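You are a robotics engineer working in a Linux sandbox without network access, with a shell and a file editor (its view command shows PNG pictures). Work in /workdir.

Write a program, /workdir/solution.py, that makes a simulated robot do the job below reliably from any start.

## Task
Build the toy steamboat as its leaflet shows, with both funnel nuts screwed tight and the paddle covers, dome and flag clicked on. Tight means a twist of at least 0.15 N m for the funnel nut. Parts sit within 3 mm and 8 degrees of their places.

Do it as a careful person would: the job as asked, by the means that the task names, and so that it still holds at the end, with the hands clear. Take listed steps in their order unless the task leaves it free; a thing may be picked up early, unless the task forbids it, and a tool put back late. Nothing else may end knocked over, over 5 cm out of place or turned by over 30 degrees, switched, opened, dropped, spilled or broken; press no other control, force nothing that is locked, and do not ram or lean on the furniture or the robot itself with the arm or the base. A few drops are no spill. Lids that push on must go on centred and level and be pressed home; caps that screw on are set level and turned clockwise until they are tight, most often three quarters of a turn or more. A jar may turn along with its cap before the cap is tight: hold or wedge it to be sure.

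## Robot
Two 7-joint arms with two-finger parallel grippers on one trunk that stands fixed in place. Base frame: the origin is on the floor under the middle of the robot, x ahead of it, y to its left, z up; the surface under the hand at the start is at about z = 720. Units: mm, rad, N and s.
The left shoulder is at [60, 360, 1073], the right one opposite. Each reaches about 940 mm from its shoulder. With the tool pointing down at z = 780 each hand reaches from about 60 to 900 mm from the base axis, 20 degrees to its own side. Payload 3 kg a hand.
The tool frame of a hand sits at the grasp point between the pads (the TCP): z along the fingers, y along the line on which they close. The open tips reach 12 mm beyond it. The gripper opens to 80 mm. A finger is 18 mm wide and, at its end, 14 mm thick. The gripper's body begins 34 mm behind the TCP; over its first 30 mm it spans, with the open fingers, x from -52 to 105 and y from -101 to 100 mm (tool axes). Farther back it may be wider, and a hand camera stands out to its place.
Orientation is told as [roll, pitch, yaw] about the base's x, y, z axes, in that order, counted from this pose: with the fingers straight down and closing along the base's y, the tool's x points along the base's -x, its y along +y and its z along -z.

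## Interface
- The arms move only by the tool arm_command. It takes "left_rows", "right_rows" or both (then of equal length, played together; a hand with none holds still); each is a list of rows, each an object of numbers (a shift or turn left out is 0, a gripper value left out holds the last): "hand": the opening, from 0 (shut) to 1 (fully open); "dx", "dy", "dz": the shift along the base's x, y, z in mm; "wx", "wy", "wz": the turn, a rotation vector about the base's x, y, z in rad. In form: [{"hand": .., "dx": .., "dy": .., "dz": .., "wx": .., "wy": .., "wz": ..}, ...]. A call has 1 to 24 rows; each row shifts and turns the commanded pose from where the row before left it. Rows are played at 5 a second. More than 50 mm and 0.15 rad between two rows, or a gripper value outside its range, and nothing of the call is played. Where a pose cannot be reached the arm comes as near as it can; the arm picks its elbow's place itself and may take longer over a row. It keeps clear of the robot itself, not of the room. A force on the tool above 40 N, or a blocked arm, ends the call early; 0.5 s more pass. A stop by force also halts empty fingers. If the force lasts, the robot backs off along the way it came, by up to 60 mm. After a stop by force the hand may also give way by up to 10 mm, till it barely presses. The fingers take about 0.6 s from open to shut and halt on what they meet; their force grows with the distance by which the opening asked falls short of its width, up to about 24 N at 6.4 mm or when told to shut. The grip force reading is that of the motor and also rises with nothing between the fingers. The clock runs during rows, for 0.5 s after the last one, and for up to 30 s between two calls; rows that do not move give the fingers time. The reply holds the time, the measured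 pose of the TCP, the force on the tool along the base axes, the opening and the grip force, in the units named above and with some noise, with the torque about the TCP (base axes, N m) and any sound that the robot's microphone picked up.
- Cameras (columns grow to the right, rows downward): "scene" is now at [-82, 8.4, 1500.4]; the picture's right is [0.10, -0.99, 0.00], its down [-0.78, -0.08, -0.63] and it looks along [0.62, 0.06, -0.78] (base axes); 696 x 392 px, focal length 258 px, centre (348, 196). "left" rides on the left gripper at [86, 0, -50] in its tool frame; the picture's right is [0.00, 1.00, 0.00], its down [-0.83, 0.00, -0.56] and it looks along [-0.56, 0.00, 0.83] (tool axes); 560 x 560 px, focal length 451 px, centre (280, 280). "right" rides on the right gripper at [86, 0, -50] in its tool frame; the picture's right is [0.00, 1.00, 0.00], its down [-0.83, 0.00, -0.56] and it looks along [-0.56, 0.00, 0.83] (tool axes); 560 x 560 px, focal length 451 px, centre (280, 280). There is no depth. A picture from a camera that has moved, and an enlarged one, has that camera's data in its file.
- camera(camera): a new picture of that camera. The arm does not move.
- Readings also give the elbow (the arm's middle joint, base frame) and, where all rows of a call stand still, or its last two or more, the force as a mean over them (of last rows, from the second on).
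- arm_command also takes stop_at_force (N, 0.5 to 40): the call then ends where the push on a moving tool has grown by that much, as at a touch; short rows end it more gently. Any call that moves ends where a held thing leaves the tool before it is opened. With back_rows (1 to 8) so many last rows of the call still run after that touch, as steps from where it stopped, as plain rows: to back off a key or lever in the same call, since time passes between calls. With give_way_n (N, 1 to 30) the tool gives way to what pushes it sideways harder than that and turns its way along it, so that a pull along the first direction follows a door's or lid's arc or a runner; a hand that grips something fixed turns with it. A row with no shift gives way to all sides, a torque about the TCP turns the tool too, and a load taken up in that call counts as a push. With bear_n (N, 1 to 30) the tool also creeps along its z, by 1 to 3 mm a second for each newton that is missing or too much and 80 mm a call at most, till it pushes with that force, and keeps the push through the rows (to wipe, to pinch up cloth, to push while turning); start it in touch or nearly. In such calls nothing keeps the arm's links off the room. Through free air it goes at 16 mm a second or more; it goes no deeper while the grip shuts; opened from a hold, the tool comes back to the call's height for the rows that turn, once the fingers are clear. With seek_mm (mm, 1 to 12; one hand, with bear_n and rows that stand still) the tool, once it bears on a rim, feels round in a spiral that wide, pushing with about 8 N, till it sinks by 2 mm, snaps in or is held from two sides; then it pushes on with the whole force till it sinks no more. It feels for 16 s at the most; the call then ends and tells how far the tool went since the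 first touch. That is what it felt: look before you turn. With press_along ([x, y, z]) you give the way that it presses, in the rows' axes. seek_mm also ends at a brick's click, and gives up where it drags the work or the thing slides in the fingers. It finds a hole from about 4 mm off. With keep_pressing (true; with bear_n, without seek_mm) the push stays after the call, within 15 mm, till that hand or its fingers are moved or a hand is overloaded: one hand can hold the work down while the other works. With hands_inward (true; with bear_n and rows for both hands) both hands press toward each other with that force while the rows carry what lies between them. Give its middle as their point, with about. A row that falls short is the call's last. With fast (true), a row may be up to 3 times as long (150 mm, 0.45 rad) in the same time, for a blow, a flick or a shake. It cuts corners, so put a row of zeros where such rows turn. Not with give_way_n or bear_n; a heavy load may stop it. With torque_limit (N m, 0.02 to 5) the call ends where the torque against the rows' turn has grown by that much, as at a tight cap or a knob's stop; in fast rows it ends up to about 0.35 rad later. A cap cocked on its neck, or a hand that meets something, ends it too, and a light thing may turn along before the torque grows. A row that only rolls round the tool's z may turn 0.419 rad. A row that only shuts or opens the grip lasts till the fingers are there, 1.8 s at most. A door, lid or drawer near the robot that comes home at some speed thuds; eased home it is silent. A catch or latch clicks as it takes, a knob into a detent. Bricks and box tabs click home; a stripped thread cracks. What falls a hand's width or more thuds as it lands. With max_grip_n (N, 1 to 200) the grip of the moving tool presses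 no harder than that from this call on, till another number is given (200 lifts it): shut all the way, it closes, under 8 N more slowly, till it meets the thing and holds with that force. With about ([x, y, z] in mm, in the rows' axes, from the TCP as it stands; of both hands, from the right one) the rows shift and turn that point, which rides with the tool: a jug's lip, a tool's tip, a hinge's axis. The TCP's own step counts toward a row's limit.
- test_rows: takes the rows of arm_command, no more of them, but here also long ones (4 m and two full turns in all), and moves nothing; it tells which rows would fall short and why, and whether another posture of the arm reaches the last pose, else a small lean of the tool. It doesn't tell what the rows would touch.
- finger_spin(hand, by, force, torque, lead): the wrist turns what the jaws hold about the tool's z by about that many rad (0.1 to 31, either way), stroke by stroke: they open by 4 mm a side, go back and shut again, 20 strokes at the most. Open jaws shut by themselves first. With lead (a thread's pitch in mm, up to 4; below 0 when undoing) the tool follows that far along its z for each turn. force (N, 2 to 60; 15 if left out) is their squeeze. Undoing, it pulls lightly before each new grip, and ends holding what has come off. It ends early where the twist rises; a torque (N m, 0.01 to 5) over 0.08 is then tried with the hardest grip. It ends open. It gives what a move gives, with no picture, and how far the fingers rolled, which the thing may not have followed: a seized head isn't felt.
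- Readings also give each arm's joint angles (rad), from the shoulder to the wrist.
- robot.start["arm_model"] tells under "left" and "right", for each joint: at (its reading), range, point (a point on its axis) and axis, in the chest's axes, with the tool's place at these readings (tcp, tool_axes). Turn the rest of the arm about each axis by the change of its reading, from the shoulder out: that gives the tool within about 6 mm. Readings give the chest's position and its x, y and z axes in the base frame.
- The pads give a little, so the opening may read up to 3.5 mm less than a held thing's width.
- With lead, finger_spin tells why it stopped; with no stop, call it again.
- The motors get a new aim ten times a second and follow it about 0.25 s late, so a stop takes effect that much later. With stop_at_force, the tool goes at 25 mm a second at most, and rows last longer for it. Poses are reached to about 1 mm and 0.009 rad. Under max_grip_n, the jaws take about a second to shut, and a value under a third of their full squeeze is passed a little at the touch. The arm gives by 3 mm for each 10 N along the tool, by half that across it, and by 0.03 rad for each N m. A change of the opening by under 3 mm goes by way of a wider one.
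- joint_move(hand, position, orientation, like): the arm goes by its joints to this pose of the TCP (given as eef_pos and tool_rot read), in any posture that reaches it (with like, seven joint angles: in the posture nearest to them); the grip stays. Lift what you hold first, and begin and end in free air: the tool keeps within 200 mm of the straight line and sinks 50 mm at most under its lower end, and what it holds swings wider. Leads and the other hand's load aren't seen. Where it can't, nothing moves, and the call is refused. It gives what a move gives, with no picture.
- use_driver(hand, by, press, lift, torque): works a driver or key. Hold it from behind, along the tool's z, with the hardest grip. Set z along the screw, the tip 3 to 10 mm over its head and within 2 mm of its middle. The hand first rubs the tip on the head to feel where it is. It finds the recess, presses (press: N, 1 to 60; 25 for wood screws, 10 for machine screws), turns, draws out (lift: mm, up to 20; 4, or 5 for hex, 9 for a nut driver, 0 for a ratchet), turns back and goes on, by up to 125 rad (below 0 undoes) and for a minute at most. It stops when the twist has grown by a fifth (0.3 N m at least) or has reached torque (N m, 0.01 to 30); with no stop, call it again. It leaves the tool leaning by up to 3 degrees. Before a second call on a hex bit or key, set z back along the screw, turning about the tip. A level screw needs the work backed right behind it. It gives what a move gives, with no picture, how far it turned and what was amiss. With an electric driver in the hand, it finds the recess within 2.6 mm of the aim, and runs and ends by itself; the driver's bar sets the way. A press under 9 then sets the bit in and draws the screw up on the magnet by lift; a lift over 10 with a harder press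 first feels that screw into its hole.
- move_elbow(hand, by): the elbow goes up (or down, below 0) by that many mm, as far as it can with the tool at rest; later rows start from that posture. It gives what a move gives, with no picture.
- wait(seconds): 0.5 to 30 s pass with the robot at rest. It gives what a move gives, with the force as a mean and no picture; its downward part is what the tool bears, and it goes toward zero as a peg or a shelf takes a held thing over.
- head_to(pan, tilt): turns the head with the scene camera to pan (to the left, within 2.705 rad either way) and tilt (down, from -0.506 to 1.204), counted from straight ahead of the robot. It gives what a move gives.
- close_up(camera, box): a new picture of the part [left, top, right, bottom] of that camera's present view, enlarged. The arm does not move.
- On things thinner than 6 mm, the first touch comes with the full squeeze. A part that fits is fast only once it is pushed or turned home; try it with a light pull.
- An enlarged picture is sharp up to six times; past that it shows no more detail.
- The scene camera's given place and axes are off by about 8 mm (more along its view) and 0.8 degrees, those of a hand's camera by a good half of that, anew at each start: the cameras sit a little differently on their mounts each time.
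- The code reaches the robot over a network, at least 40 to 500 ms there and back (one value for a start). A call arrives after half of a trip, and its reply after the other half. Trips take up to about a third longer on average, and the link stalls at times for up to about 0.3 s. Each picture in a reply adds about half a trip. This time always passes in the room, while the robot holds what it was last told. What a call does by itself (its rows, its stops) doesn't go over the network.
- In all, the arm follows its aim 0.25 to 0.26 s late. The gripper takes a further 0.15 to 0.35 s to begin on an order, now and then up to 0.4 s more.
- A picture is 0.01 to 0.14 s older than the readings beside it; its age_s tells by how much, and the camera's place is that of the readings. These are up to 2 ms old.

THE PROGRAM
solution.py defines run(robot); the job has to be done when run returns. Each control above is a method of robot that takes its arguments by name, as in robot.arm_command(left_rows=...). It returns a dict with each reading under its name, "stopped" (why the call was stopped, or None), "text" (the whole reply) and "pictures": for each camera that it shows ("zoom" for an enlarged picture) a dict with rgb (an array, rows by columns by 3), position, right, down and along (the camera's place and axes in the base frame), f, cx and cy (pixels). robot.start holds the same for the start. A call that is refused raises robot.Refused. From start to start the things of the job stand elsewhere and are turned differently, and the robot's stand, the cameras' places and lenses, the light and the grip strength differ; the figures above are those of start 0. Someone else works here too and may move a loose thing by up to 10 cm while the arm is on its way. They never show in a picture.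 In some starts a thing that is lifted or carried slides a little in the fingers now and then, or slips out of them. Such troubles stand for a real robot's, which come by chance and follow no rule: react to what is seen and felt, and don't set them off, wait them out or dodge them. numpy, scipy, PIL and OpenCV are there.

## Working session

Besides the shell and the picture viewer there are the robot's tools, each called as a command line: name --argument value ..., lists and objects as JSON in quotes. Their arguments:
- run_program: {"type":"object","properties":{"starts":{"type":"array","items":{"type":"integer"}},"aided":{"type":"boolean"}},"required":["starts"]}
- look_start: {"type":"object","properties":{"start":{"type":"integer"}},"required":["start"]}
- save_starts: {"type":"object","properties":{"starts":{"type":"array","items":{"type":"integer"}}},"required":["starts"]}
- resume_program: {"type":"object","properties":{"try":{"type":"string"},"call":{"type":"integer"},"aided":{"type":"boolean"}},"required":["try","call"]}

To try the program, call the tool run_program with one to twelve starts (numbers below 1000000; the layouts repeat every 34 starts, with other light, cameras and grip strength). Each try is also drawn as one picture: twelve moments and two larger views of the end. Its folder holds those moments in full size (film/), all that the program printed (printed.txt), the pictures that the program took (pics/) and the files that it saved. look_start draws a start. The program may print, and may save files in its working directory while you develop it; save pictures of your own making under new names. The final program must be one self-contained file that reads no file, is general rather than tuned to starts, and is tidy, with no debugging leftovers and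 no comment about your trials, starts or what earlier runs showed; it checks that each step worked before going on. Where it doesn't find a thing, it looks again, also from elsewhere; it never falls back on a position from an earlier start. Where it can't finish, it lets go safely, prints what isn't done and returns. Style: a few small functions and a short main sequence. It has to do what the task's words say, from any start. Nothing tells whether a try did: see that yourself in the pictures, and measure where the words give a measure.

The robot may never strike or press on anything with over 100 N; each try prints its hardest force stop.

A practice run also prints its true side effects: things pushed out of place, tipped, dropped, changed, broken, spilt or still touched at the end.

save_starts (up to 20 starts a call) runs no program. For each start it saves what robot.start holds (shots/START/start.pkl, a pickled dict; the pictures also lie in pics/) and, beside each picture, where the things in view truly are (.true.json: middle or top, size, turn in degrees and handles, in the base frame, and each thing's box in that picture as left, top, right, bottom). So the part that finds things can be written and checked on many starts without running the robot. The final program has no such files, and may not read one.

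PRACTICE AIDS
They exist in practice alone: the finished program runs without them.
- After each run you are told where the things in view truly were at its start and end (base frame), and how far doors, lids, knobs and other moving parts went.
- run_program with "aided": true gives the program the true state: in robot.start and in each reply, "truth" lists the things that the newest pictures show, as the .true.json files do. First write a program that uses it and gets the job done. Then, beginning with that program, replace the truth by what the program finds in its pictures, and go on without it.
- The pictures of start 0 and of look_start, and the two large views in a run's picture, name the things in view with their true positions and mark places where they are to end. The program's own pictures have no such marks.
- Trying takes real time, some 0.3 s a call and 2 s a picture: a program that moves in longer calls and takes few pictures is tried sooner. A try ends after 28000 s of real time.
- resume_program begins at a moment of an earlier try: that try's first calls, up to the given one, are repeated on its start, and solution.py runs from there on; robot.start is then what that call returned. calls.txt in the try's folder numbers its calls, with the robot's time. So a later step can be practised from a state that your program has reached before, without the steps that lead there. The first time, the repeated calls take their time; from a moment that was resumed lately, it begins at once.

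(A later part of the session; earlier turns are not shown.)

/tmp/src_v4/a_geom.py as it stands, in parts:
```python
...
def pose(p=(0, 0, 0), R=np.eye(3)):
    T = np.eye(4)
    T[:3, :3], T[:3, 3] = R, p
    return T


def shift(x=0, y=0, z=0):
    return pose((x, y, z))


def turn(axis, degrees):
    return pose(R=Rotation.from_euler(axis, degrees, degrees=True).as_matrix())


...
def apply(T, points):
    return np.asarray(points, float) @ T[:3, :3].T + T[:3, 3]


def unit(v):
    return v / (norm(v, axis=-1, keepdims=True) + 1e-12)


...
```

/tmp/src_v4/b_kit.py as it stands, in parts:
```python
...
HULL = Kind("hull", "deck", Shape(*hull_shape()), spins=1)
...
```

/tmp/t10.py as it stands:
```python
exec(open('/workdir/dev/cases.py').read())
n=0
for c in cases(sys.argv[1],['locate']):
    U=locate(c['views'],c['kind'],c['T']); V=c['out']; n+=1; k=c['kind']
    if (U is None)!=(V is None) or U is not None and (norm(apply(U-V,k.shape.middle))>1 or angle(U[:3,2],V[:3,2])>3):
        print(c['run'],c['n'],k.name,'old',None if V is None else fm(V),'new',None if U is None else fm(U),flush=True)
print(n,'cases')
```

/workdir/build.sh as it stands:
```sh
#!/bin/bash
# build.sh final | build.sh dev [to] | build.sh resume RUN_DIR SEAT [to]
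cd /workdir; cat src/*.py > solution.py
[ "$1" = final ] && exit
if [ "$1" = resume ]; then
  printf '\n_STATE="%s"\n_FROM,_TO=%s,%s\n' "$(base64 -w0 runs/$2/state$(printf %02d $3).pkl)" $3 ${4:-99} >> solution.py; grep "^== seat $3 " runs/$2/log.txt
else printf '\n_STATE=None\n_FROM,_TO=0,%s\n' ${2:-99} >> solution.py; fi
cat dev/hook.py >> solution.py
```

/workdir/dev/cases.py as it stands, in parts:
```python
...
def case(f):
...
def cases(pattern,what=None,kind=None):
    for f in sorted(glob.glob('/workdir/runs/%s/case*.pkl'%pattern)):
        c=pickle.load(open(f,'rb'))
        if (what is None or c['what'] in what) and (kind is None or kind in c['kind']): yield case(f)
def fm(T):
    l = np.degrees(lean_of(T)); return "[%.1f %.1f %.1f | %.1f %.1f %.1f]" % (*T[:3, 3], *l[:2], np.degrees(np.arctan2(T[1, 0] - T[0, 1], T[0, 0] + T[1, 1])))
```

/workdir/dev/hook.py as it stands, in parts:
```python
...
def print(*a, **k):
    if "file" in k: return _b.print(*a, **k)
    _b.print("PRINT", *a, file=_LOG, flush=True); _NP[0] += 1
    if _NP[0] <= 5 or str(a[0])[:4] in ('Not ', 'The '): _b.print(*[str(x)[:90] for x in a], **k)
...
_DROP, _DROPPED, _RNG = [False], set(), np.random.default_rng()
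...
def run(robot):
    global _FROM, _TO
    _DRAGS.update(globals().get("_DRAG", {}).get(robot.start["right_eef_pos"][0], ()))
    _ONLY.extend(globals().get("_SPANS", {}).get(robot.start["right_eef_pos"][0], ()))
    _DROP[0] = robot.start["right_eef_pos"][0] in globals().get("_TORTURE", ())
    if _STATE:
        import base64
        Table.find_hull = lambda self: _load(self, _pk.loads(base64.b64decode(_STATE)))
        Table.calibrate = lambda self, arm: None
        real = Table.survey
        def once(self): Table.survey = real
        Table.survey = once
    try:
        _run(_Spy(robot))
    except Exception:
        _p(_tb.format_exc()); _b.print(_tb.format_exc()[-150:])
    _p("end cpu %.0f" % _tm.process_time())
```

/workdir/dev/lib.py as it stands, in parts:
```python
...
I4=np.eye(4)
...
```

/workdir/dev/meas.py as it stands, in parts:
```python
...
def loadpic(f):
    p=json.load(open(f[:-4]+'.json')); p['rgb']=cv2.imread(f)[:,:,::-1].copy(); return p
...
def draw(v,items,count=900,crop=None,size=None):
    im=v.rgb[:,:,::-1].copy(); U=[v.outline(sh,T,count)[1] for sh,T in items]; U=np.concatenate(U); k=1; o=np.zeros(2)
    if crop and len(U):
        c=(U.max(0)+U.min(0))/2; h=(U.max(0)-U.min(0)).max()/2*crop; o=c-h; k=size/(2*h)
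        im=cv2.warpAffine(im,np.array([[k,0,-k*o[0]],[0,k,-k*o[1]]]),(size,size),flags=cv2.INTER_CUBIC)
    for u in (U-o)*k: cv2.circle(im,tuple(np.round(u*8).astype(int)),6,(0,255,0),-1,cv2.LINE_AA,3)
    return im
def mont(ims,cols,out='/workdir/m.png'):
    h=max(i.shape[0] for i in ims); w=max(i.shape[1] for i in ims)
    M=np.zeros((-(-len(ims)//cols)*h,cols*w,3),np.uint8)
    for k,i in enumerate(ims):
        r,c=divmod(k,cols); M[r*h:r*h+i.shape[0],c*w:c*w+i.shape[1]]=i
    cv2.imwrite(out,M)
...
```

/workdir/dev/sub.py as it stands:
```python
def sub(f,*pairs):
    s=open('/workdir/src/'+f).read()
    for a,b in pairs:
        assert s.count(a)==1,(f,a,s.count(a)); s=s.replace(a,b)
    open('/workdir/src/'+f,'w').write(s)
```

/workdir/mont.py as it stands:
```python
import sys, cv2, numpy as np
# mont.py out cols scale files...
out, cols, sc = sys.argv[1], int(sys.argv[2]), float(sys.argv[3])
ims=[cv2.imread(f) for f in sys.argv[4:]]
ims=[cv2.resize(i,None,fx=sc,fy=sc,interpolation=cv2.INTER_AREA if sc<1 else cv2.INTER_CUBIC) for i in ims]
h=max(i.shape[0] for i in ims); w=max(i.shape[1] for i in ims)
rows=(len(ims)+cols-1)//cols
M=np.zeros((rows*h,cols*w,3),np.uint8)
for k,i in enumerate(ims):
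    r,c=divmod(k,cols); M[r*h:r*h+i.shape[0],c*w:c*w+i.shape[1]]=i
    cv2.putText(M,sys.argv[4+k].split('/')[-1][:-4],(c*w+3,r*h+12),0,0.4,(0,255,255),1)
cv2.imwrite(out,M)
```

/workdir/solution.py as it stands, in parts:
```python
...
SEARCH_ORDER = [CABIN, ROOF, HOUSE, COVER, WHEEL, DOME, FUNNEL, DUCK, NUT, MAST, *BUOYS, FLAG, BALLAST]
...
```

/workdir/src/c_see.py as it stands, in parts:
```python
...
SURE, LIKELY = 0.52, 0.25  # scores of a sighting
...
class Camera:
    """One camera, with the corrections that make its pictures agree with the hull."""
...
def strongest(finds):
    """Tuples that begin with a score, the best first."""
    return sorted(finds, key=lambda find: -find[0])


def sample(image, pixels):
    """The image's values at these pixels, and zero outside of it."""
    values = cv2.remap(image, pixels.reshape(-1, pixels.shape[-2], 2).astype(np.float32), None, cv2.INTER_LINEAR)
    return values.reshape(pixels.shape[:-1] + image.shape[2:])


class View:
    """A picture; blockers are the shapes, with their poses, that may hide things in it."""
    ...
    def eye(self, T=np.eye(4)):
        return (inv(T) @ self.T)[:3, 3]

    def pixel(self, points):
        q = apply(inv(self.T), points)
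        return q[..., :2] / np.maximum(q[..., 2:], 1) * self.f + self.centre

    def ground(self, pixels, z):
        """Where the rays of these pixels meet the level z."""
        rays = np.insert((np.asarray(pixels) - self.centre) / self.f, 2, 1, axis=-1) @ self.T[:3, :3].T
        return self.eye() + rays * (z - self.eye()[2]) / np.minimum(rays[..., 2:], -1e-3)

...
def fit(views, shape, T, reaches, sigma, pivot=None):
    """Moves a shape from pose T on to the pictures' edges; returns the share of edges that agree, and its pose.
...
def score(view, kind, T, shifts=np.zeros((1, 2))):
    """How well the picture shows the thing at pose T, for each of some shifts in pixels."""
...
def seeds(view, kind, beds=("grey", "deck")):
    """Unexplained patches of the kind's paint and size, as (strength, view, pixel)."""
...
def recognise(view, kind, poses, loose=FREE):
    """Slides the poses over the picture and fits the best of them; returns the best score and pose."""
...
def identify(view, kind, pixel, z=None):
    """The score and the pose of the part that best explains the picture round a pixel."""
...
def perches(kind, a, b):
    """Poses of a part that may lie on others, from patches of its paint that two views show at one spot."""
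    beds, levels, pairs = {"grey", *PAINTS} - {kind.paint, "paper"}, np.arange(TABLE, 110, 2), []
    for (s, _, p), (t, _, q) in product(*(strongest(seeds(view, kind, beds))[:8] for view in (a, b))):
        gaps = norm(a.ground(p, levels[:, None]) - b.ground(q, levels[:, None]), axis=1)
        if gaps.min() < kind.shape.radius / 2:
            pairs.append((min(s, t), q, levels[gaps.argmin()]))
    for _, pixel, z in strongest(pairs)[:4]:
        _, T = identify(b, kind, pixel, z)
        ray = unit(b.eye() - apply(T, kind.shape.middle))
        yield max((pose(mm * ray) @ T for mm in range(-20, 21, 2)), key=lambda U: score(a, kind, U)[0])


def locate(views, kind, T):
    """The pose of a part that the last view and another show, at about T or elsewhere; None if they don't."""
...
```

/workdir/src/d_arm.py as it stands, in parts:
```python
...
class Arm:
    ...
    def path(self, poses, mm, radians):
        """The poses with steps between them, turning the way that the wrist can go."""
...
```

```bash
cd /workdir; export OMP_NUM_THREADS=1; python - <<'E'
exec(open('dev/sub.py').read())
sub('c_see.py',("""        _, T = identify(b, kind, pixel, z)
        ray = unit(b.eye() - apply(T, kind.shape.middle))
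        yield max((pose(mm * ray) @ T for mm in range(-20, 21, 2)), key=lambda U: score(a, kind, U)[0])
""","""        looks, T = identify(b, kind, pixel, z)
        ray = unit(b.eye() - apply(T, kind.shape.middle))
        if looks > LIKELY / 2:
            yield max((pose(mm * ray) @ T for mm in range(-20, 21, 2)), key=lambda U: score(a, kind, U)[0])
"""))
E
(python /tmp/t10.py '022_*' > /tmp/t10.out 2>&1 &); python /tmp/t10.py '02[01]_*'; sleep 5; cat /tmp/t10.out
```

```text
020_start1 13 cabin old [15.6 -161.1 -38.6 | -61.9 -4.6 -173.7] new [16.1 -151.0 -8.1 | -177.4 -30.2 14.9]
020_start1 16 cabin old [16.0 -161.7 -39.4 | -63.7 -5.0 -175.0] new [16.1 -150.9 -8.1 | -179.2 16.6 -15.0]
020_start1 40 cabin old None new [2.1 1.3 34.4 | -179.3 -15.7 10.5]
020_start13 56 white lifebuoy old [-81.1 0.7 0.8 | 0.5 -11.6 -1.1] new [-81.9 0.6 0.6 | 0.0 -0.0 -85.2]
021_start11 30 funnel nut old None new [39.5 -50.9 -42.1 | 54.7 65.6 61.8]
334 cases
022_start1 54 flag old [231.5 -96.5 -28.1 | -35.7 95.9 48.0] new [252.0 -89.8 -28.4 | 28.0 -85.5 -59.7]
205 cases
```

```bash
cd /workdir; export OMP_NUM_THREADS=1; cat > /tmp/v1.py <<'E'
exec(open('/workdir/dev/cases.py').read())
ims=[]
for f in sys.argv[1:]:
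    r,n=f.split(':'); c=case('/workdir/runs/%s/case%03d.pkl'%(r,int(n))); U=locate(c['views'],c['kind'],c['T']); print(fm(c['T']), None if U is None else fm(U))
    if U is None: U=c['T']
    for v in c['views'][-3:]:
        print([round(float(x),2) for x in (fit([v], c['kind'].shape, U, [0.5], [0.1] * 3 + [0.001] * 3)[0], score(v,c['kind'],U)[0])])
        ims.append(draw(v,[(c['kind'].shape,U)],count=200))
    while len(ims)%3: ims.append(ims[-1]*0)
mont(ims,3,scale=0.7)
E
python /tmp/v1.py 021_start11:30 020_start1:40; grep -n "img 30" -B14 -A6 runs/021_start11/log.txt | cut -c1-190
```

```text
[43.2 -79.2 -18.5 | -0.3 97.1 89.8] [39.5 -50.9 -42.1 | 54.7 65.6 61.8]
[0.45, 0.19]
[0.23, 0.22]
[-1.9 1.0 69.7 | -0.2 1.0 -179.7] [2.1 1.3 34.4 | -179.3 -15.7 10.5]
[0.68, 0.68]
[0.57, 0.8]
273-   #342 546s l 2 part [29.2 0.5 36.7 | 0.4 0.1 0] F[-0.5 -0.2  0.9] o23.3 stop=5 row 2 (left hand): TOUCH 
274-   #343 548s l 3 [29.3 0.2 64.5 | 0.4 -0.7 0] F[-0.3  0.1  0.9] o40.2   
275-   #344 550s l 7 [28.9 -0.2 85.5 | 0.4 -0.7 0] F[-0.5  0.  -0.2] o40.2 stop=6 q[-0.1  0.6  0.5  2.  -0.4  0.7 -0.9]  
276-   #345 551s l 2 [27.0 0.7 116.1 | 0.4 -0.7 0] F[ 0.4 -0.1  0.4] o40.2   
277-   #348 554s l 11 [30.6 1.2 127.7 | -0.1 -0.1 60] F[-1.1 -0.2  0.9] o40.2  q[ 0.1  0.5  0.3  1.9 -0.2  0.8  0. ]  
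278- hull 0.8 0.4 -0.0 -0.20
279- INSPECT funnel OK off [-0.2  0.   1.1] astray 0.41 sup 0.70 sc 0.73 0.70 img 29
280-== seat 9 funnel nut after call 349 cpu 144
281- plan funnel nut seat  NONE 0.0s
282- plan funnel nut aside  NONE 0.1s
283-   #351 558s l 8 [-148.4 -132.9 218.9 | 0.0 -0.2 45] F[-0.8  0.3 -0.8] o40.2  q[-0.2 -0.2  0.3  2.5  0.1  0.8 -0.7]  
284-   #352 560s l joint_move [-455.2 -246.9 316.9 | 0.2 -0.0 70] F[-0.1 -0.1  0.2] o40.2  q[-0.6 -0.5 -0.   2.5  0.   1.1 -1. ]  
285-   #355 566s r 20 [67.5 -97.6 48.2 | 14.7 14.8 135] F[-0.3 -0.7 -0.6] o79.7  q[ 0.6  0.6  0.1  2.1 -0.4  0.1  0.2]  
286-   #358 569s r 10 [50.0 -78.1 55.3 | -0.2 -0.2 105] F[ 0.5 -0.5  0.4] o79.7  q[ 0.6  0.7  0.1  1.7 -0.1  0.7  0.6]  
287: refit funnel nut LOST [43.2 -79.2 -18.5 | -0.3 97.1 90] moved 0.0 sup 0.05 sc 0.07 0.12 img 30
288-   #361 590s r 24 [41.0 -111.9 47.0 | 25.2 -7.0 -105] F[0.2 0.6 0.1] o79.7  q[ 0.6  0.7  0.2  1.9 -1.   0.6 -1.2]  
289-   #362 591s r 1 [41.1 -111.8 46.9 | 25.1 -7.0 -105] F[ 0.6 -0.2  0.1] o79.7   
290- refit funnel nut LOST [43.2 -79.2 -18.5 | -0.3 97.1 90] moved 0.0 sup 0.07 sc 0.07 0.12 0.11 img 31
291-PRINT the funnel nut is no longer where it was
292-   #364 611s r 9 [39.5 -113.7 87.8 | 25.2 -6.9 -105] F[-0.7  0.3 -0.4] o79.7 stop=10 q[ 0.6  0.6  0.3  1.9 -1.   0.7 -1.3]  
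293-   #366 616s r 21 [149.5 -130.5 221.3 | -0.3 -0.1 135] F[-0.8 -0.5 -0.4] o79.7  q[ 0.4  0.2  0.3  2.1 -0.   0.9 -0.1]  
```

View /workdir/m.png

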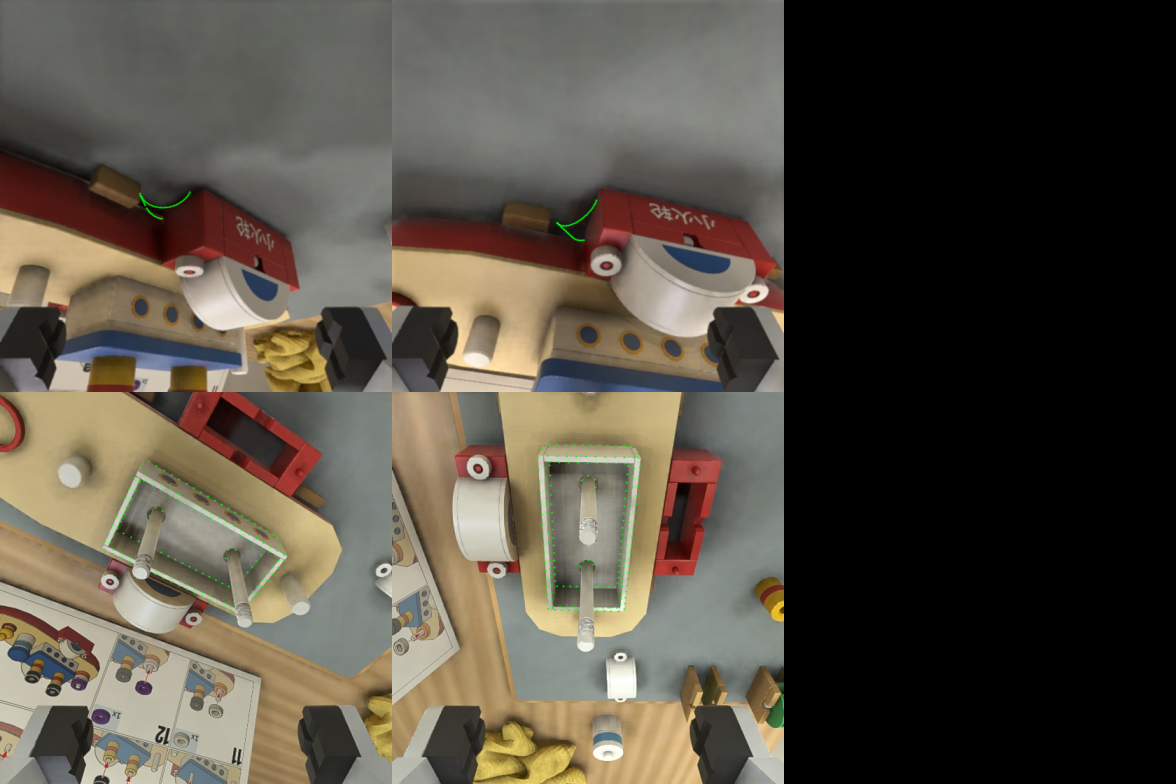

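```bash
cd /workdir; export OMP_NUM_THREADS=1; python - <<'E'
exec(open('dev/sub.py').read())
sub('c_see.py',("if looks > LIKELY / 2:","if looks > LIKELY:"))
E
(python /tmp/t10.py '022_*' > /tmp/t10.out 2>&1 &); python /tmp/t10.py '02[01]_*'; sleep 5; cat /tmp/t10.out; nproc
```

```text
020_start1 13 cabin old [15.6 -161.1 -38.6 | -61.9 -4.6 -173.7] new [16.1 -151.0 -8.1 | -177.4 -30.2 14.9]
020_start1 16 cabin old [16.0 -161.7 -39.4 | -63.7 -5.0 -175.0] new [16.1 -150.9 -8.1 | -179.2 16.6 -15.0]
020_start1 40 cabin old None new [2.1 1.3 34.4 | -179.3 -15.7 10.5]
020_start13 56 white lifebuoy old [-81.1 0.7 0.8 | 0.5 -11.6 -1.1] new [-81.9 0.6 0.6 | 0.0 -0.0 -85.2]
334 cases
022_start1 54 flag old [231.5 -96.5 -28.1 | -35.7 95.9 48.0] new [252.0 -89.8 -28.4 | 28.0 -85.5 -59.7]
205 cases
1
```

```bash
cd /workdir; export OMP_NUM_THREADS=1; python - <<'E'
s=open('dev/hook.py').read()
s=s.replace('''    _DROP[0] = robot.start["right_eef_pos"][0] in globals().get("_TORTURE", ())
''','''    _DROP[0] = robot.start["right_eef_pos"][0] in globals().get("_TORTURE", ())
    if _DROP[0] and isinstance(_TORTURE, dict): _DROPPED.update(k.name for k in SEARCH_ORDER if k.name not in _TORTURE[robot.start["right_eef_pos"][0]])
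''')
open('dev/hook.py','w').write(s)
E
rm -rf /tmp/src_v5; cp -r src /tmp/src_v5; ./build.sh dev; cat >> solution.py <<'E'
_LATE=True
_A=["ballast","paddle cover","roof","funnel nut","duck","dome","orange lifebuoy"]
_B=["paddle wheel","cabin","funnel","wheelhouse","mast","flag","purple lifebuoy"]
_TORTURE={561.6:_A,535.2:_B,577.9:_A,548.2:_B}
E
python -c "import ast;ast.parse(open('solution.py').read())"
```

```text
(no output)
```

run_program --starts '[2,8,9,15]'

```text
start 2: the program ran to its end; ended at 1690 s after 1043 calls; force stops 0; side effects: none; picture: runs/023_start2/film.png
truly, at the start (base frame, mm): ballast weight middle [770.0, -241.0, 731.0], turned 48.0 degrees; steamboat cabin middle [417.0, 174.0, 743.0], turned 172.0 degrees; cabin roof middle [361.0, 10.0, 741.0], turned -90.0 degrees; steamboat funnel middle [307.0, -88.0, 737.0], turned 86.0 degrees; paddle wheel middle [450.0, 256.0, 759.0], turned -90.0 degrees; steamboat funnel middle [411.0, 334.0, 737.0], turned -3.0 degrees; paddle wheel middle [370.0, 256.0, 759.0], turned -90.0 degrees; steamboat wheelhouse middle [596.0, 283.0, 753.0], turned -7.0 degrees; steamboat mast middle [630.0, -240.0, 768.0], turned -90.0 degrees; orange lifebuoy middle [349.0, -150.0, 734.0], turned -138.0 degrees; white lifebuoy middle [443.0, -250.0, 734.0], turned -27.0 degrees; purple lifebuoy middle [552.0, -323.0, 725.0], turned 41.0 degrees; duck captain middle [440.0, -394.0, 741.0], turned -19.0 degrees; funnel nut middle [404.0, -81.0, 736.0], turned -78.0 degrees; paddle cover middle [513.0, 268.0, 741.0], turned 81.0 degrees; funnel nut middle [459.0, -190.0, 736.0], turned 91.0 degrees
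truly, at the end (base frame, mm): steamboat cabin middle [577.0, 44.0, 779.0], turned 91.0 degrees; cabin roof middle [577.0, 44.0, 797.0], turned -89.0 degrees; steamboat funnel middle [578.0, 15.0, 818.0], turned 89.0 degrees; steamboat funnel middle [577.0, 73.0, 818.0], turned -2.0 degrees; steamboat wheelhouse middle [580.0, -39.0, 789.0], turned -97.0 degrees; steamboat mast middle [580.0, -129.0, 804.0], turned -90.0 degrees; orange lifebuoy middle [577.0, 127.0, 770.0], turned -155.0 degrees; white lifebuoy middle [577.0, 125.0, 781.0], turned 92.0 degrees; purple lifebuoy middle [577.0, 126.0, 792.0], turned 41.0 degrees; duck captain middle [580.0, -88.0, 786.0], turned -89.0 degrees; funnel nut middle [578.0, 15.0, 841.0], turned -100.0 degrees; paddle cover middle [512.0, 43.0, 777.0], turned 92.0 degrees; funnel nut middle [577.0, 73.0, 841.0], turned 73.0 degrees; paddle cover middle [644.0, 45.0, 777.0], turned 91.0 degrees; wheelhouse dome middle [580.0, -39.0, 816.0], turned 117.0 degrees; steamboat flag middle [581.0, -117.0, 843.0], turned -96.0 degrees
the right arm did not arrive: test drop
the ballast slipped out of the fingers
the left arm did not arrive: test drop
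the paddle cover slipped out of the fingers
the left arm did not arrive: test drop
The steamboat is built.

start 8: the program ran to its end; ended at 1456 s after 899 calls; force stops 0; side effects: none; picture: runs/023_start8/film.png
truly, at the start (base frame, mm): ballast weight middle [383.0, 200.0, 740.0], turned 176.0 degrees; steamboat cabin middle [393.0, -104.0, 743.0], turned -87.0 degrees; cabin roof middle [311.0, 110.0, 741.0], turned -90.0 degrees; steamboat funnel middle [268.0, 205.0, 737.0], turned 46.0 degrees; paddle wheel middle [400.0, 356.0, 759.0], turned -90.0 degrees; steamboat funnel middle [441.0, 309.0, 746.0], turned 178.0 degrees; paddle wheel middle [320.0, 356.0, 759.0], turned -90.0 degrees; steamboat wheelhouse middle [301.0, 8.0, 753.0], turned -13.0 degrees; steamboat mast middle [580.0, -140.0, 768.0], turned -90.0 degrees; orange lifebuoy middle [454.0, -228.0, 725.0], turned -126.0 degrees; white lifebuoy middle [368.0, -236.0, 725.0], turned -118.0 degrees; purple lifebuoy middle [547.0, -184.0, 733.0], turned -17.0 degrees; duck captain middle [695.0, -123.0, 741.0], turned 113.0 degrees; funnel nut middle [514.0, -286.0, 727.0], turned -94.0 degrees; paddle cover middle [484.0, 485.0, 732.0], turned 66.0 degrees; funnel nut middle [378.0, 4.0, 736.0], turned 37.0 degrees
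truly, at the end (base frame, mm): steamboat cabin middle [528.0, 143.0, 779.0], turned -89.0 degrees; cabin roof middle [528.0, 143.0, 797.0], turned -89.0 degrees; steamboat funnel middle [528.0, 114.0, 818.0], turned 45.0 degrees; steamboat funnel middle [528.0, 172.0, 818.0], turned -171.0 degrees; steamboat wheelhouse middle [530.0, 61.0, 789.0], turned 48.0 degrees; steamboat mast middle [532.0, -29.0, 804.0], turned -88.0 degrees; orange lifebuoy middle [527.0, 225.0, 770.0], turned -37.0 degrees; white lifebuoy middle [527.0, 224.0, 781.0], turned 68.0 degrees; purple lifebuoy middle [527.0, 225.0, 792.0], turned 10.0 degrees; duck captain middle [531.0, 12.0, 786.0], turned -89.0 degrees; funnel nut middle [529.0, 114.0, 841.0], turned -109.0 degrees; paddle cover middle [462.0, 142.0, 777.0], turned 91.0 degrees; funnel nut middle [527.0, 172.0, 841.0], turned 20.0 degrees; paddle cover middle [594.0, 145.0, 777.0], turned -88.0 degrees; wheelhouse dome middle [530.0, 61.0, 816.0], turned -140.0 degrees; steamboat flag middle [531.0, -17.0, 843.0], turned -89.0 degrees
the left arm did not arrive: test drop
the paddle wheel slipped out of the fingers
the left arm did not arrive: test drop
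the cabin slipped out of the fingers
the left arm did not arrive: test drop
The steamboat is built.

start 9: the program ran to its end; ended at 1394 s after 868 calls; force stops 0; side effects: none; picture: runs/023_start9/film.png
truly, at the start (base frame, mm): ballast weight middle [531.0, -134.0, 740.0], turned -44.0 degrees; steamboat cabin middle [545.0, 65.0, 743.0], turned -88.0 degrees; cabin roof middle [461.0, 60.0, 741.0], turned -90.0 degrees; steamboat funnel middle [722.0, 260.0, 746.0], turned 28.0 degrees; paddle wheel middle [550.0, 306.0, 759.0], turned -90.0 degrees; steamboat funnel middle [480.0, 425.0, 737.0], turned 69.0 degrees; paddle wheel middle [470.0, 306.0, 759.0], turned -90.0 degrees; steamboat wheelhouse middle [533.0, 245.0, 753.0], turned 89.0 degrees; steamboat mast middle [730.0, -190.0, 768.0], turned -90.0 degrees; orange lifebuoy middle [467.0, -143.0, 734.0], turned 82.0 degrees; white lifebuoy middle [659.0, -302.0, 725.0], turned 176.0 degrees; purple lifebuoy middle [581.0, -265.0, 725.0], turned 29.0 degrees; duck captain middle [535.0, -74.0, 750.0], turned 12.0 degrees; funnel nut middle [465.0, -45.0, 736.0], turned -90.0 degrees; paddle cover middle [632.0, 261.0, 741.0], turned 18.0 degrees; funnel nut middle [414.0, -140.0, 727.0], turned -96.0 degrees
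truly, at the end (base frame, mm): steamboat cabin middle [678.0, 93.0, 779.0], turned 89.0 degrees; cabin roof middle [678.0, 93.0, 797.0], turned -91.0 degrees; steamboat funnel middle [678.0, 122.0, 818.0], turned 25.0 degrees; steamboat funnel middle [678.0, 65.0, 818.0], turned 69.0 degrees; steamboat wheelhouse middle [677.0, 10.0, 789.0], turned 89.0 degrees; steamboat mast middle [675.0, -80.0, 804.0], turned -91.0 degrees; orange lifebuoy middle [680.0, 176.0, 770.0], turned 168.0 degrees; white lifebuoy middle [679.0, 175.0, 781.0], turned -140.0 degrees; purple lifebuoy middle [679.0, 176.0, 792.0], turned 29.0 degrees; duck captain middle [675.0, -38.0, 786.0], turned -91.0 degrees; funnel nut middle [678.0, 122.0, 841.0], turned -119.0 degrees; paddle cover middle [744.0, 92.0, 777.0], turned 89.0 degrees; funnel nut middle [677.0, 64.0, 841.0], turned -16.0 degrees; paddle cover middle [612.0, 95.0, 777.0], turned 89.0 degrees; wheelhouse dome middle [677.0, 10.0, 816.0], turned -161.0 degrees; steamboat flag middle [675.0, -68.0, 843.0], turned -92.0 degrees
the left arm did not arrive: test drop
the ballast slipped out of the fingers
the left arm did not arrive: test drop
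the paddle cover slipped out of the fingers
the paddle cover is no longer where it was
The steamboat is built.

start 15: the program ran to its end; ended at 8 s after 9 calls; force stops 0; side effects: none; picture: runs/023_start15/film.png
truly, at the start (base frame, mm): ballast weight middle [519.0, -422.0, 731.0], turned -110.0 degrees; steamboat cabin middle [545.0, -85.0, 743.0], turned -88.0 degrees; cabin roof middle [461.0, -90.0, 741.0], turned -90.0 degrees; steamboat funnel middle [630.0, 192.0, 746.0], turned 25.0 degrees; paddle wheel middle [550.0, 156.0, 759.0], turned -90.0 degrees; steamboat funnel middle [500.0, 248.0, 737.0], turned 72.0 degrees; paddle wheel middle [470.0, 156.0, 759.0], turned -90.0 degrees; steamboat wheelhouse middle [652.0, 280.0, 744.0], turned -155.0 degrees; steamboat mast middle [730.0, -340.0, 768.0], turned -90.0 degrees; orange lifebuoy middle [775.0, -368.0, 733.0], turned 153.0 degrees; white lifebuoy middle [486.0, 68.0, 734.0], turned 64.0 degrees; purple lifebuoy middle [442.0, -415.0, 725.0], turned 69.0 degrees; duck captain middle [764.0, -300.0, 750.0], turned -4.0 degrees; funnel nut middle [422.0, 115.0, 733.0], turned 179.0 degrees; paddle cover middle [629.0, 84.0, 741.0], turned -176.0 degrees; funnel nut middle [450.0, -274.0, 736.0], turned -134.0 degrees
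truly, at the end (base frame, mm): ballast weight middle [519.0, -422.0, 731.0], turned -110.0 degrees; steamboat cabin middle [545.0, -85.0, 743.0], turned -88.0 degrees; cabin roof middle [461.0, -90.0, 741.0], turned -90.0 degrees; steamboat funnel middle [630.0, 192.0, 746.0], turned 25.0 degrees; paddle wheel middle [550.0, 156.0, 759.0], turned -90.0 degrees; steamboat funnel middle [500.0, 248.0, 737.0], turned 72.0 degrees; paddle wheel middle [470.0, 156.0, 759.0], turned -90.0 degrees; steamboat wheelhouse middle [652.0, 280.0, 744.0], turned -155.0 degrees; steamboat mast middle [730.0, -340.0, 768.0], turned -90.0 degrees; orange lifebuoy middle [775.0, -368.0, 733.0], turned 153.0 degrees; white lifebuoy middle [486.0, 68.0, 734.0], turned 64.0 degrees; purple lifebuoy middle [442.0, -415.0, 725.0], turned 69.0 degrees; duck captain middle [764.0, -300.0, 750.0], turned -4.0 degrees; funnel nut middle [422.0, 115.0, 733.0], turned 179.0 degrees; paddle cover middle [629.0, 84.0, 741.0], turned -176.0 degrees; funnel nut middle [450.0, -274.0, 736.0], turned -134.0 degrees
the hull is not in sight
Not done: ballast, paddle wheel, paddle wheel, paddle cover, paddle cover, cabin, roof, fu
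```

```bash
cd /workdir; ls runs/023_start15/pics; cat runs/023_start15/log.txt | cut -c1-200; python mont.py m.png 3 0.6 $(ls runs/023_start15/pics/*.png | tail -6)
```

```text
000_left.json
000_left.png
000_right.json
000_right.png
000_scene.json
000_scene.png
005_scene.json
005_scene.png
006_zoom.json
006_zoom.png
007_zoom.json
007_zoom.png
008_zoom.json
008_zoom.png
009_zoom.json
009_zoom.png
010_zoom.json
010_zoom.png
   #1 2s r 7 [599.1 -219.9 316.2 | -0.0 -0.1 110] F[-0.4 -0.4 -0.6] o80.0  q[-0.3 -0.5 -0.3  2.5 -0.2  1.1 -0.8]  
   #2 5s l 13 [-599.2 -220.8 313.7 | -0.2 -0.2 70] F[-0.5 -0.3 -1. ] o80.0  q[-0.1 -0.5 -0.5  2.5 -0.3  1.1 -0.8]  
PRINT the hull is not in sight
PRINT Not done: ballast, paddle wheel, paddle wheel, paddle cover, paddle cover, cabin, roof, funnel, funnel, funnel nut, funnel nut, wheelhouse, duck, mast, dome, flag, orange lifebuoy, white lifebuo
end cpu 1
```

View /workdir/m.png

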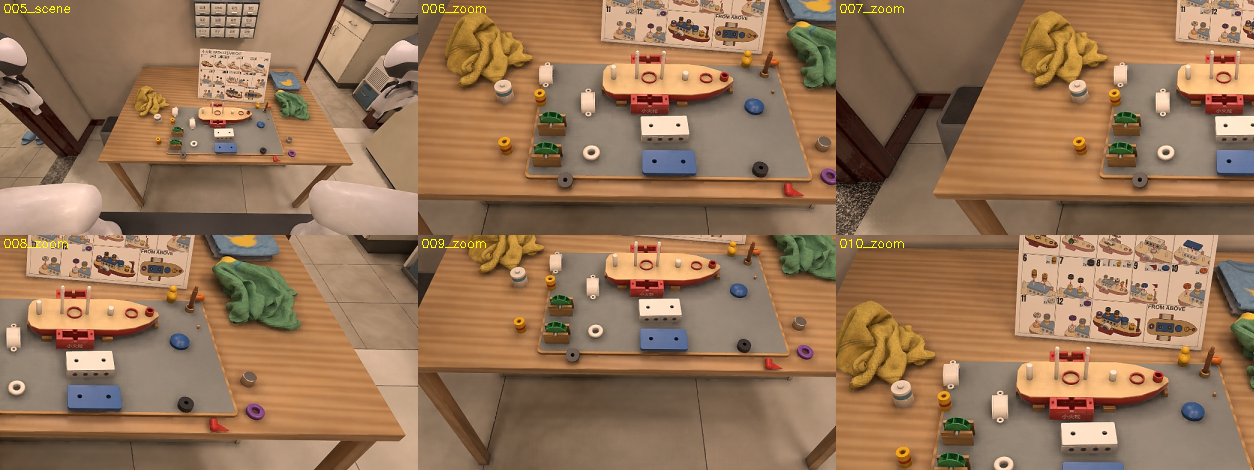

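```bash
cd /workdir; export OMP_NUM_THREADS=1; sed -n 1,94p src/b_kit.py | grep -n -E "HULL|FIXTURES|PLATE|FLOORS|class Kind" -A3 | head -70; cat runs/023_start15/pics/006_zoom.json | head -c 600; echo; cat > /tmp/h1.py <<'E'
exec(open('/workdir/dev/cases.py').read())
import os
seen=set()
for run in sorted(glob.glob('/workdir/runs/0[12]*_start*'),reverse=True):
    if not os.path.exists(run+'/pics/006_zoom.png') or not os.path.exists(run+'/pics/005_scene.png'): continue
    s=run.split('start')[1]
    if s in seen and s!='15': continue
    seen.add(s)
    head=Camera(None,'scene',shift(600,0,764)@turn('z',-90))
    wide=View(head,loadpic(run+'/pics/005_scene.png')); head.tint=np.full(3,150/np.median(wide.rgb.max(2)))
    view=View(head,loadpic(run+'/pics/006_zoom.png'))
    spots = [pose(view.ground(pixel, 0)) for _, _, pixel in strongest(seeds(view, HULL))[:3]]
    found = [recognise(view, HULL, [T @ turn("z", a) @ shift(-40) for a in range(0, 360, 12)]) for T in spots]
    T=strongest(found)[0][1] if found else I4
    px=view.pixel(apply(T,np.array([[60,0,0],[-60,0,0],[105,15,0],[55,25,0]],float)))
    print(run[14:],[round(float(f[0]),2) for f in found],fm(T),[np.median(sample(c,px)).round(2) for c in view.colours],np.median(wide.rgb.reshape(-1,3),0))
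E
python /tmp/h1.py
```

```text
8:FLOORS = [(*BOARD_SPAN, BOARD), (-104, 150, -50, 50, 0), (150, 185, -22, 22, 0), (-42, 42, -82, 82, 0),
9-          *[(x - 28, x + 28, y - 9, y + 9, -29) for x, y in WHEEL_STANDS]]
10-
11-
--
76:class Kind:
77-    """A sort of thing. It looks the same at `spins` turns about its z (0: at all), and upside down if it flips.
78-
79-    Homes are the poses in which the board has holders for it.
--
90:HULL = Kind("hull", "deck", Shape(*hull_shape()), spins=1)
91:PLATE, HOLDERS = Shape(*board_shape()), Shape(*holders_shape())
92:FIXTURES = Shape(*hull_shape(), *board_shape(), *holders_shape())
93-LEAFLET = Kind("leaflet", "paper", Shape(
94-    moved(prism([(0, 0), (150, 0), (150, 260)], -212, 212, "paper"), turn("xz", (90, 90)))), spins=1)
{"position": [-76.1, -0.0, 1508.2], "right": [-0.0009, -1.0, 0.0], "down": [-0.7178, 0.0006, -0.6963], "along": [0.6963, -0.0006, -0.7178], "f": 750.6, "cx": 349.7, "cy": 148.4, "age_s": 0.025}
023_start9 [0.61, 0.05, 0.0] [-87.8 88.8 8.6 | 0.5 0.8 -0.2] [np.float32(40.2), np.float32(0.37), np.float32(0.91)] [140. 129. 105.]
023_start8 [0.66, 0.04, 0.0] [-146.9 -64.7 6.8 | 0.2 -0.4 0.3] [np.float32(44.09), np.float32(0.31), np.float32(0.88)] [134. 128. 107.]
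023_start2 [0.65, 0.06, 0.03] [-42.4 -33.7 17.9 | 0.1 -0.2 0.1] [np.float32(42.46), np.float32(0.35), np.float32(0.91)] [146. 135. 104.]
023_start15 [0.27] [50.0 68.6 11.8 | -0.0 0.8 -0.3] [np.float32(30.51), np.float32(0.49), np.float32(0.95)] [153. 122.  92.]
022_start17 [0.66, 0.06, 0.0] [-104.4 -21.3 1.5 | 0.5 0.2 0.7] [np.float32(43.75), np.float32(0.31), np.float32(0.9)] [146. 138. 115.]
022_start16 [0.64, 0.0, 0.0] [-106.8 -72.3 -1.1 | -0.4 -0.2 0.9] [np.float32(40.19), np.float32(0.33), np.float32(0.87)] [144. 133. 118.]
022_start15 [0.27] [50.0 68.7 11.9 | 0.0 0.8 -0.3] [np.float32(30.67), np.float32(0.49), np.float32(0.95)] [153. 122.  92.]
022_start12 [0.65, 0.0, 0.06] [-2.2 27.6 8.9 | 0.2 0.3 0.6] [np.float32(41.07), np.float32(0.35), np.float32(0.92)] [145. 135. 110.]
022_start1 [0.57, 0.07, 0.09] [-88.8 -10.8 0.4 | -0.3 0.0 -0.1] [np.float32(48.97), np.float32(0.27), np.float32(0.87)] [157. 154. 131.]
```

save_starts --starts '[68,69,70,71,72,73,74,75,76,77,78,79,80,81,82,83,84,85,86,87]'

```text
shots/68: start.pkl, pics/000_scene.true.json, pics/000_right.true.json, pics/000_left.true.json
shots/69: start.pkl, pics/000_scene.true.json, pics/000_right.true.json, pics/000_left.true.json
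shots/70: start.pkl, pics/000_scene.true.json, pics/000_right.true.json, pics/000_left.true.json
shots/71: start.pkl, pics/000_scene.true.json, pics/000_right.true.json, pics/000_left.true.json
shots/72: start.pkl, pics/000_scene.true.json, pics/000_right.true.json, pics/000_left.true.json
shots/73: start.pkl, pics/000_scene.true.json, pics/000_right.true.json, pics/000_left.true.json
shots/74: start.pkl, pics/000_scene.true.json, pics/000_right.true.json, pics/000_left.true.json
shots/75: start.pkl, pics/000_scene.true.json, pics/000_right.true.json, pics/000_left.true.json
shots/76: start.pkl, pics/000_scene.true.json, pics/000_right.true.json, pics/000_left.true.json
shots/77: start.pkl, pics/000_scene.true.json, pics/000_right.true.json, pics/000_left.true.json
shots/78: start.pkl, pics/000_scene.true.json, pics/000_right.true.json, pics/000_left.true.json
shots/79: start.pkl, pics/000_scene.true.json, pics/000_right.true.json, pics/000_left.true.json
shots/80: start.pkl, pics/000_scene.true.json, pics/000_right.true.json, pics/000_left.true.json
shots/81: start.pkl, pics/000_scene.true.json, pics/000_right.true.json, pics/000_left.true.json
shots/82: start.pkl, pics/000_scene.true.json, pics/000_right.true.json, pics/000_left.true.json
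shots/83: start.pkl, pics/000_scene.true.json, pics/000_right.true.json, pics/000_left.true.json
shots/84: start.pkl, pics/000_scene.true.json, pics/000_right.true.json, pics/000_left.true.json
shots/85: start.pkl, pics/000_scene.true.json, pics/000_right.true.json, pics/000_left.true.json
shots/86: start.pkl, pics/000_scene.true.json, pics/000_right.true.json, pics/000_left.true.json
shots/87: start.pkl, pics/000_scene.true.json, pics/000_right.true.json, pics/000_left.true.json
```

```bash
cd /workdir; export OMP_NUM_THREADS=1; for s in 2 8 9; do echo "--- $s"; grep -E "^==|PRINT|TEST|INSPECT.*BAD|LOST|^survey" runs/023_start$s/log.txt | grep -v "did not arrive: test" | sed -E 's/^survey ([0-9]+):.*MISSING/survey \1 MISSING/; s/ after call//; s/ sup .*img/ img/' | cut -c1-110 | tr '\n' ';' | sed 's/;== /\n/g'; echo; done
```

```text
--- 2
survey 0 MISSING []
seat 0 ballast 48 cpu 14;TEST DROP ballast row 10 of 13;PRINT the ballast slipped out of the fingers;survey 3 MISSING []
seat 1 paddle wheel 114 cpu 30
seat 2 paddle wheel 144 cpu 32
seat 3 paddle cover 172 cpu 33;TEST DROP paddle cover row 10 of 12;PRINT the paddle cover slipped out of the fingers;survey 12 MISSING []
seat 4 paddle cover 363 cpu 55
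seat 5 cabin 392 cpu 57
seat 6 roof 423 cpu 60;TEST DROP roof row 7 of 9;PRINT the roof slipped out of the fingers;survey 34 MISSING []
seat 7 funnel 487 cpu 70
seat 8 funnel 516 cpu 72
seat 9 funnel nut 545 cpu 73;TEST DROP funnel nut row 6 of 9;PRINT the funnel nut slipped out of the fingers;survey 46 MISSING []
seat 10 funnel nut 603 cpu 80; refit funnel nut LOST [431.9 102.3 -29.3 | 30.9 76.8 69] moved 0.0 img 50; refit funnel nut LOST [431.9 102.3 -29.3 | 30.9 76.8 69] moved 0.0 img 51;PRINT the funnel nut is no longer where it was;survey 52 MISSING []; refit funnel nut LOST [44.0 -70.8 -19.9 | 2.4 91.4 83] moved 0.0 img 53; refit funnel nut LOST [44.0 -70.8 -19.9 | 2.4 91.4 83] moved 0.0 img 54;PRINT the funnel nut is no longer where it was
seat 11 wheelhouse 684 cpu 110
seat 12 duck 720 cpu 112;TEST DROP duck row 11 of 12;PRINT the duck hangs in the fingers by its end;survey 63 MISSING []
seat 13 mast 787 cpu 117
seat 14 dome 815 cpu 118;TEST DROP dome row 16 of 17;PRINT the dome slipped out of the fingers;survey 72 MISSING []
seat 15 flag 894 cpu 125
seat 16 orange lifebuoy 927 cpu 127;TEST DROP orange lifebuoy row 13 of 13;PRINT the orange lifebuoy slipped out of the fingers;survey 82 MISSING []
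seat 17 white lifebuoy 966 cpu 132
seat 18 purple lifebuoy 998 cpu 134;PRINT The steamboat is built.;
--- 8
survey 0 MISSING []
seat 0 ballast 48 cpu 10
seat 1 paddle wheel 74 cpu 12;TEST DROP paddle wheel row 10 of 11;PRINT the paddle wheel slipped out of the fingers;survey 5 MISSING []
seat 2 paddle wheel 125 cpu 24
seat 3 paddle cover 151 cpu 25
seat 4 paddle cover 185 cpu 27
seat 5 cabin 220 cpu 28;TEST DROP cabin row 8 of 10;PRINT the cabin slipped out of the fingers;survey 18 MISSING []
seat 6 roof 259 cpu 37
seat 7 funnel 291 cpu 38;TEST DROP funnel row 7 of 8;PRINT the funnel slipped out of the fingers;survey 24 MISSING ['funnel'];PRINT a funnel is not in sight
seat 8 funnel 346 cpu 46
seat 9 funnel nut 383 cpu 48
seat 10 funnel nut 415 cpu 50
seat 11 wheelhouse 444 cpu 51;TEST DROP wheelhouse row 11 of 11;PRINT the wheelhouse slipped out of the fingers;survey 38 MISSING []
seat 12 duck 479 cpu 56
seat 13 mast 516 cpu 58;TEST DROP mast row 6 of 6;PRINT the mast hangs in the fingers by its end;survey 44 MISSING []; refit mast LOST [-65.6 -78.8 6.3 | 0.9 90.4 113] moved 0.0 img 45; refit mast LOST [-65.6 -78.8 6.3 | 0.9 90.4 113] moved 0.0 img 46;PRINT the mast is no longer where it was
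seat 14 dome 610 cpu 67
seat 15 flag 640 cpu 69;TEST DROP flag row 7 of 10;PRINT the flag slipped out of the fingers;survey 55 MISSING []
seat 16 orange lifebuoy 756 cpu 76
seat 17 white lifebuoy 787 cpu 80
seat 18 purple lifebuoy 815 cpu 82;TEST DROP purple lifebuoy row 13 of 16;PRINT the purple lifebuoy slipped out of the fingers;survey 70 MISSING [];PRINT The steamboat is built.;
--- 9
survey 0 MISSING []
seat 0 ballast 48 cpu 10;TEST DROP ballast row 9 of 12;PRINT the ballast slipped out of the fingers;survey 2 MISSING []
seat 1 paddle wheel 81 cpu 21
seat 2 paddle wheel 112 cpu 23
seat 3 paddle cover 141 cpu 24;TEST DROP paddle cover row 13 of 13;PRINT the paddle cover slipped out of the fingers;survey 12 MISSING []; refit paddle cover LOST [-207.6 -175.6 -8.6 | 158.6 -48.0 -39] moved 0.0 img 13; refit paddle cover LOST [-207.6 -175.6 -8.6 | 158.6 -48.0 -39] moved 0.0 img 14;PRINT the paddle cover is no longer where it was
seat 4 paddle cover 242 cpu 38
seat 5 cabin 268 cpu 39
seat 6 roof 303 cpu 42;TEST DROP roof row 8 of 9;PRINT the roof slipped out of the fingers;survey 26 MISSING ['roof'];PRINT a roof is not in sight
seat 7 funnel 351 cpu 49
seat 8 funnel 380 cpu 51
seat 9 funnel nut 406 cpu 52;TEST DROP funnel nut row 10 of 10;PRINT the funnel nut slipped out of the fingers;survey 36 MISSING []; refit funnel nut LOST [9.8 -106.9 -23.9 | -48.2 0.3 180] moved 0.0 img 37; refit funnel nut LOST [9.8 -106.9 -23.9 | -48.2 0.3 180] moved 0.0 img 38;PRINT the funnel nut is no longer where it was
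seat 10 funnel nut 490 cpu 71
seat 11 wheelhouse 519 cpu 73
seat 12 duck 551 cpu 75;TEST DROP duck row 16 of 16;PRINT the duck hangs in the fingers by its end;survey 50 MISSING []
seat 13 mast 615 cpu 78
seat 14 dome 644 cpu 80;TEST DROP dome row 10 of 11;PRINT the dome slipped out of the fingers;survey 58 MISSING []
seat 15 flag 712 cpu 87
seat 16 orange lifebuoy 744 cpu 88;TEST DROP orange lifebuoy row 13 of 14;PRINT the orange lifebuoy slipped out of the fingers;survey 67 MISSING []
seat 17 white lifebuoy 785 cpu 92
seat 18 purple lifebuoy 821 cpu 94;PRINT The steamboat is built.;
```

```bash
cd /workdir; export OMP_NUM_THREADS=1; cat > /tmp/h2.py <<'E'
exec(open('/workdir/dev/cases.py').read())
ims=[]
for s in list(range(20))+list(range(68,88)):
    out=[]
    for cam in ('scene','left','right'):
        im=cv2.imread('/workdir/shots/%d/pics/000_%s.png'%(s,cam))[:,:,::-1]; m=np.median(im.reshape(-1,3),0); out.append('%3d %.2f %.2f clip%2d'%(m[0],m[1]/m[0],m[2]/m[0],100*(im.max(2)>250).mean()))
        if cam=='scene' and s>60: ims.append(np.ascontiguousarray(im[:,:,::-1]))
    print(s,' | '.join(out))
mont(ims,4,scale=0.5)
E
python /tmp/h2.py
```

```text
0 172 0.92 0.76 clip 6 | 162 0.89 0.66 clip 3 | 140 0.99 0.81 clip 0
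1 166 0.98 0.84 clip 3 | 172 0.90 0.72 clip 5 | 153 0.99 0.76 clip 0
2 150 0.92 0.71 clip 0 | 165 0.86 0.70 clip 0 | 137 0.96 0.71 clip 0
3 159 0.86 0.70 clip 1 | 160 0.81 0.58 clip 0 | 140 0.94 0.70 clip 0
4 167 0.90 0.76 clip 2 | 158 0.87 0.66 clip 3 | 164 0.96 0.74 clip 0
5 156 0.94 0.79 clip 2 | 141 0.87 0.63 clip 0 | 149 0.94 0.77 clip 0
6 145 0.97 0.83 clip 0 | 254 1.00 0.99 clip75 | 140 0.91 0.69 clip 0
7 135 0.98 0.82 clip 0 | 117 0.87 0.68 clip 0 | 143 0.96 0.73 clip 0
8 135 0.96 0.81 clip 0 | 132 0.87 0.61 clip 0 | 144 0.92 0.70 clip 0
9 144 0.92 0.76 clip 0 | 135 0.90 0.66 clip 0 | 122 0.97 0.79 clip 0
10 161 0.92 0.77 clip 5 | 157 0.83 0.58 clip 0 | 145 0.90 0.76 clip 0
11 179 0.91 0.79 clip 5 | 185 0.84 0.63 clip 8 | 157 0.93 0.71 clip 1
12 148 0.94 0.77 clip 1 | 146 0.89 0.63 clip 0 | 145 0.90 0.71 clip 0
13 161 0.91 0.75 clip 2 |  92 0.87 0.68 clip 0 | 144 0.98 0.73 clip 0
14 139 0.94 0.77 clip 1 | 156 0.82 0.60 clip 0 | 131 0.95 0.73 clip 0
15 160 0.80 0.62 clip 3 | 122 0.89 0.66 clip 0 | 140 0.89 0.66 clip 0
16 145 0.93 0.81 clip 0 | 143 0.83 0.65 clip 0 | 138 0.96 0.77 clip 0
17 142 0.95 0.80 clip 0 | 173 0.88 0.64 clip 2 | 148 0.86 0.73 clip 0
18 178 0.95 0.81 clip12 | 160 0.80 0.62 clip 3 |  76 0.96 0.71 clip 0
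19 197 0.90 0.78 clip14 | 164 0.88 0.70 clip 5 | 160 0.95 0.76 clip 0
68 150 0.91 0.75 clip 0 | 136 0.88 0.69 clip 0 | 164 0.88 0.68 clip 4
69 177 0.88 0.82 clip 3 | 156 0.83 0.67 clip 0 | 164 0.94 0.76 clip 0
70 195 0.89 0.77 clip11 | 165 0.84 0.67 clip 1 | 163 0.93 0.74 clip 4
71 153 0.93 0.75 clip 0 | 127 0.86 0.59 clip 0 | 133 0.93 0.68 clip 0
72 172 0.93 0.76 clip 7 | 142 0.88 0.65 clip 0 | 103 1.04 0.86 clip 0
73 150 0.94 0.77 clip 3 | 120 0.84 0.59 clip 0 | 136 0.98 0.76 clip 0
74 154 0.96 0.81 clip 4 | 122 0.93 0.74 clip 0 | 156 0.93 0.65 clip 0
75 152 0.91 0.75 clip 1 | 137 0.77 0.55 clip 0 | 122 0.93 0.68 clip 0
76 157 0.91 0.73 clip 2 | 179 0.85 0.57 clip 1 | 158 0.91 0.70 clip 0
77 167 0.93 0.80 clip 4 | 161 0.88 0.68 clip 0 | 171 0.94 0.77 clip 8
78 155 0.90 0.76 clip 2 | 149 0.91 0.65 clip 0 | 137 0.89 0.77 clip 0
79 166 0.90 0.77 clip 5 | 130 0.91 0.79 clip 0 | 159 0.93 0.71 clip 1
80 159 0.91 0.75 clip 1 | 145 0.86 0.64 clip 1 | 150 0.93 0.71 clip 0
81 144 0.99 0.92 clip 2 | 161 0.93 0.73 clip 8 | 155 0.92 0.70 clip 0
82 158 0.94 0.85 clip 1 | 146 0.88 0.65 clip 0 | 154 0.97 0.83 clip 1
83 141 0.96 0.83 clip 0 | 134 0.83 0.60 clip 0 | 145 0.95 0.73 clip 0
84 172 0.90 0.71 clip 6 | 175 0.81 0.65 clip 0 | 160 0.89 0.65 clip 0
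85 152 0.91 0.77 clip 1 | 136 0.87 0.66 clip 0 | 139 0.95 0.78 clip 0
86 158 0.96 0.79 clip 1 | 163 0.89 0.68 clip 2 | 141 0.98 0.76 clip 0
87 143 1.01 0.84 clip 1 | 152 0.88 0.62 clip 0 | 140 0.94 0.71 clip 0
```

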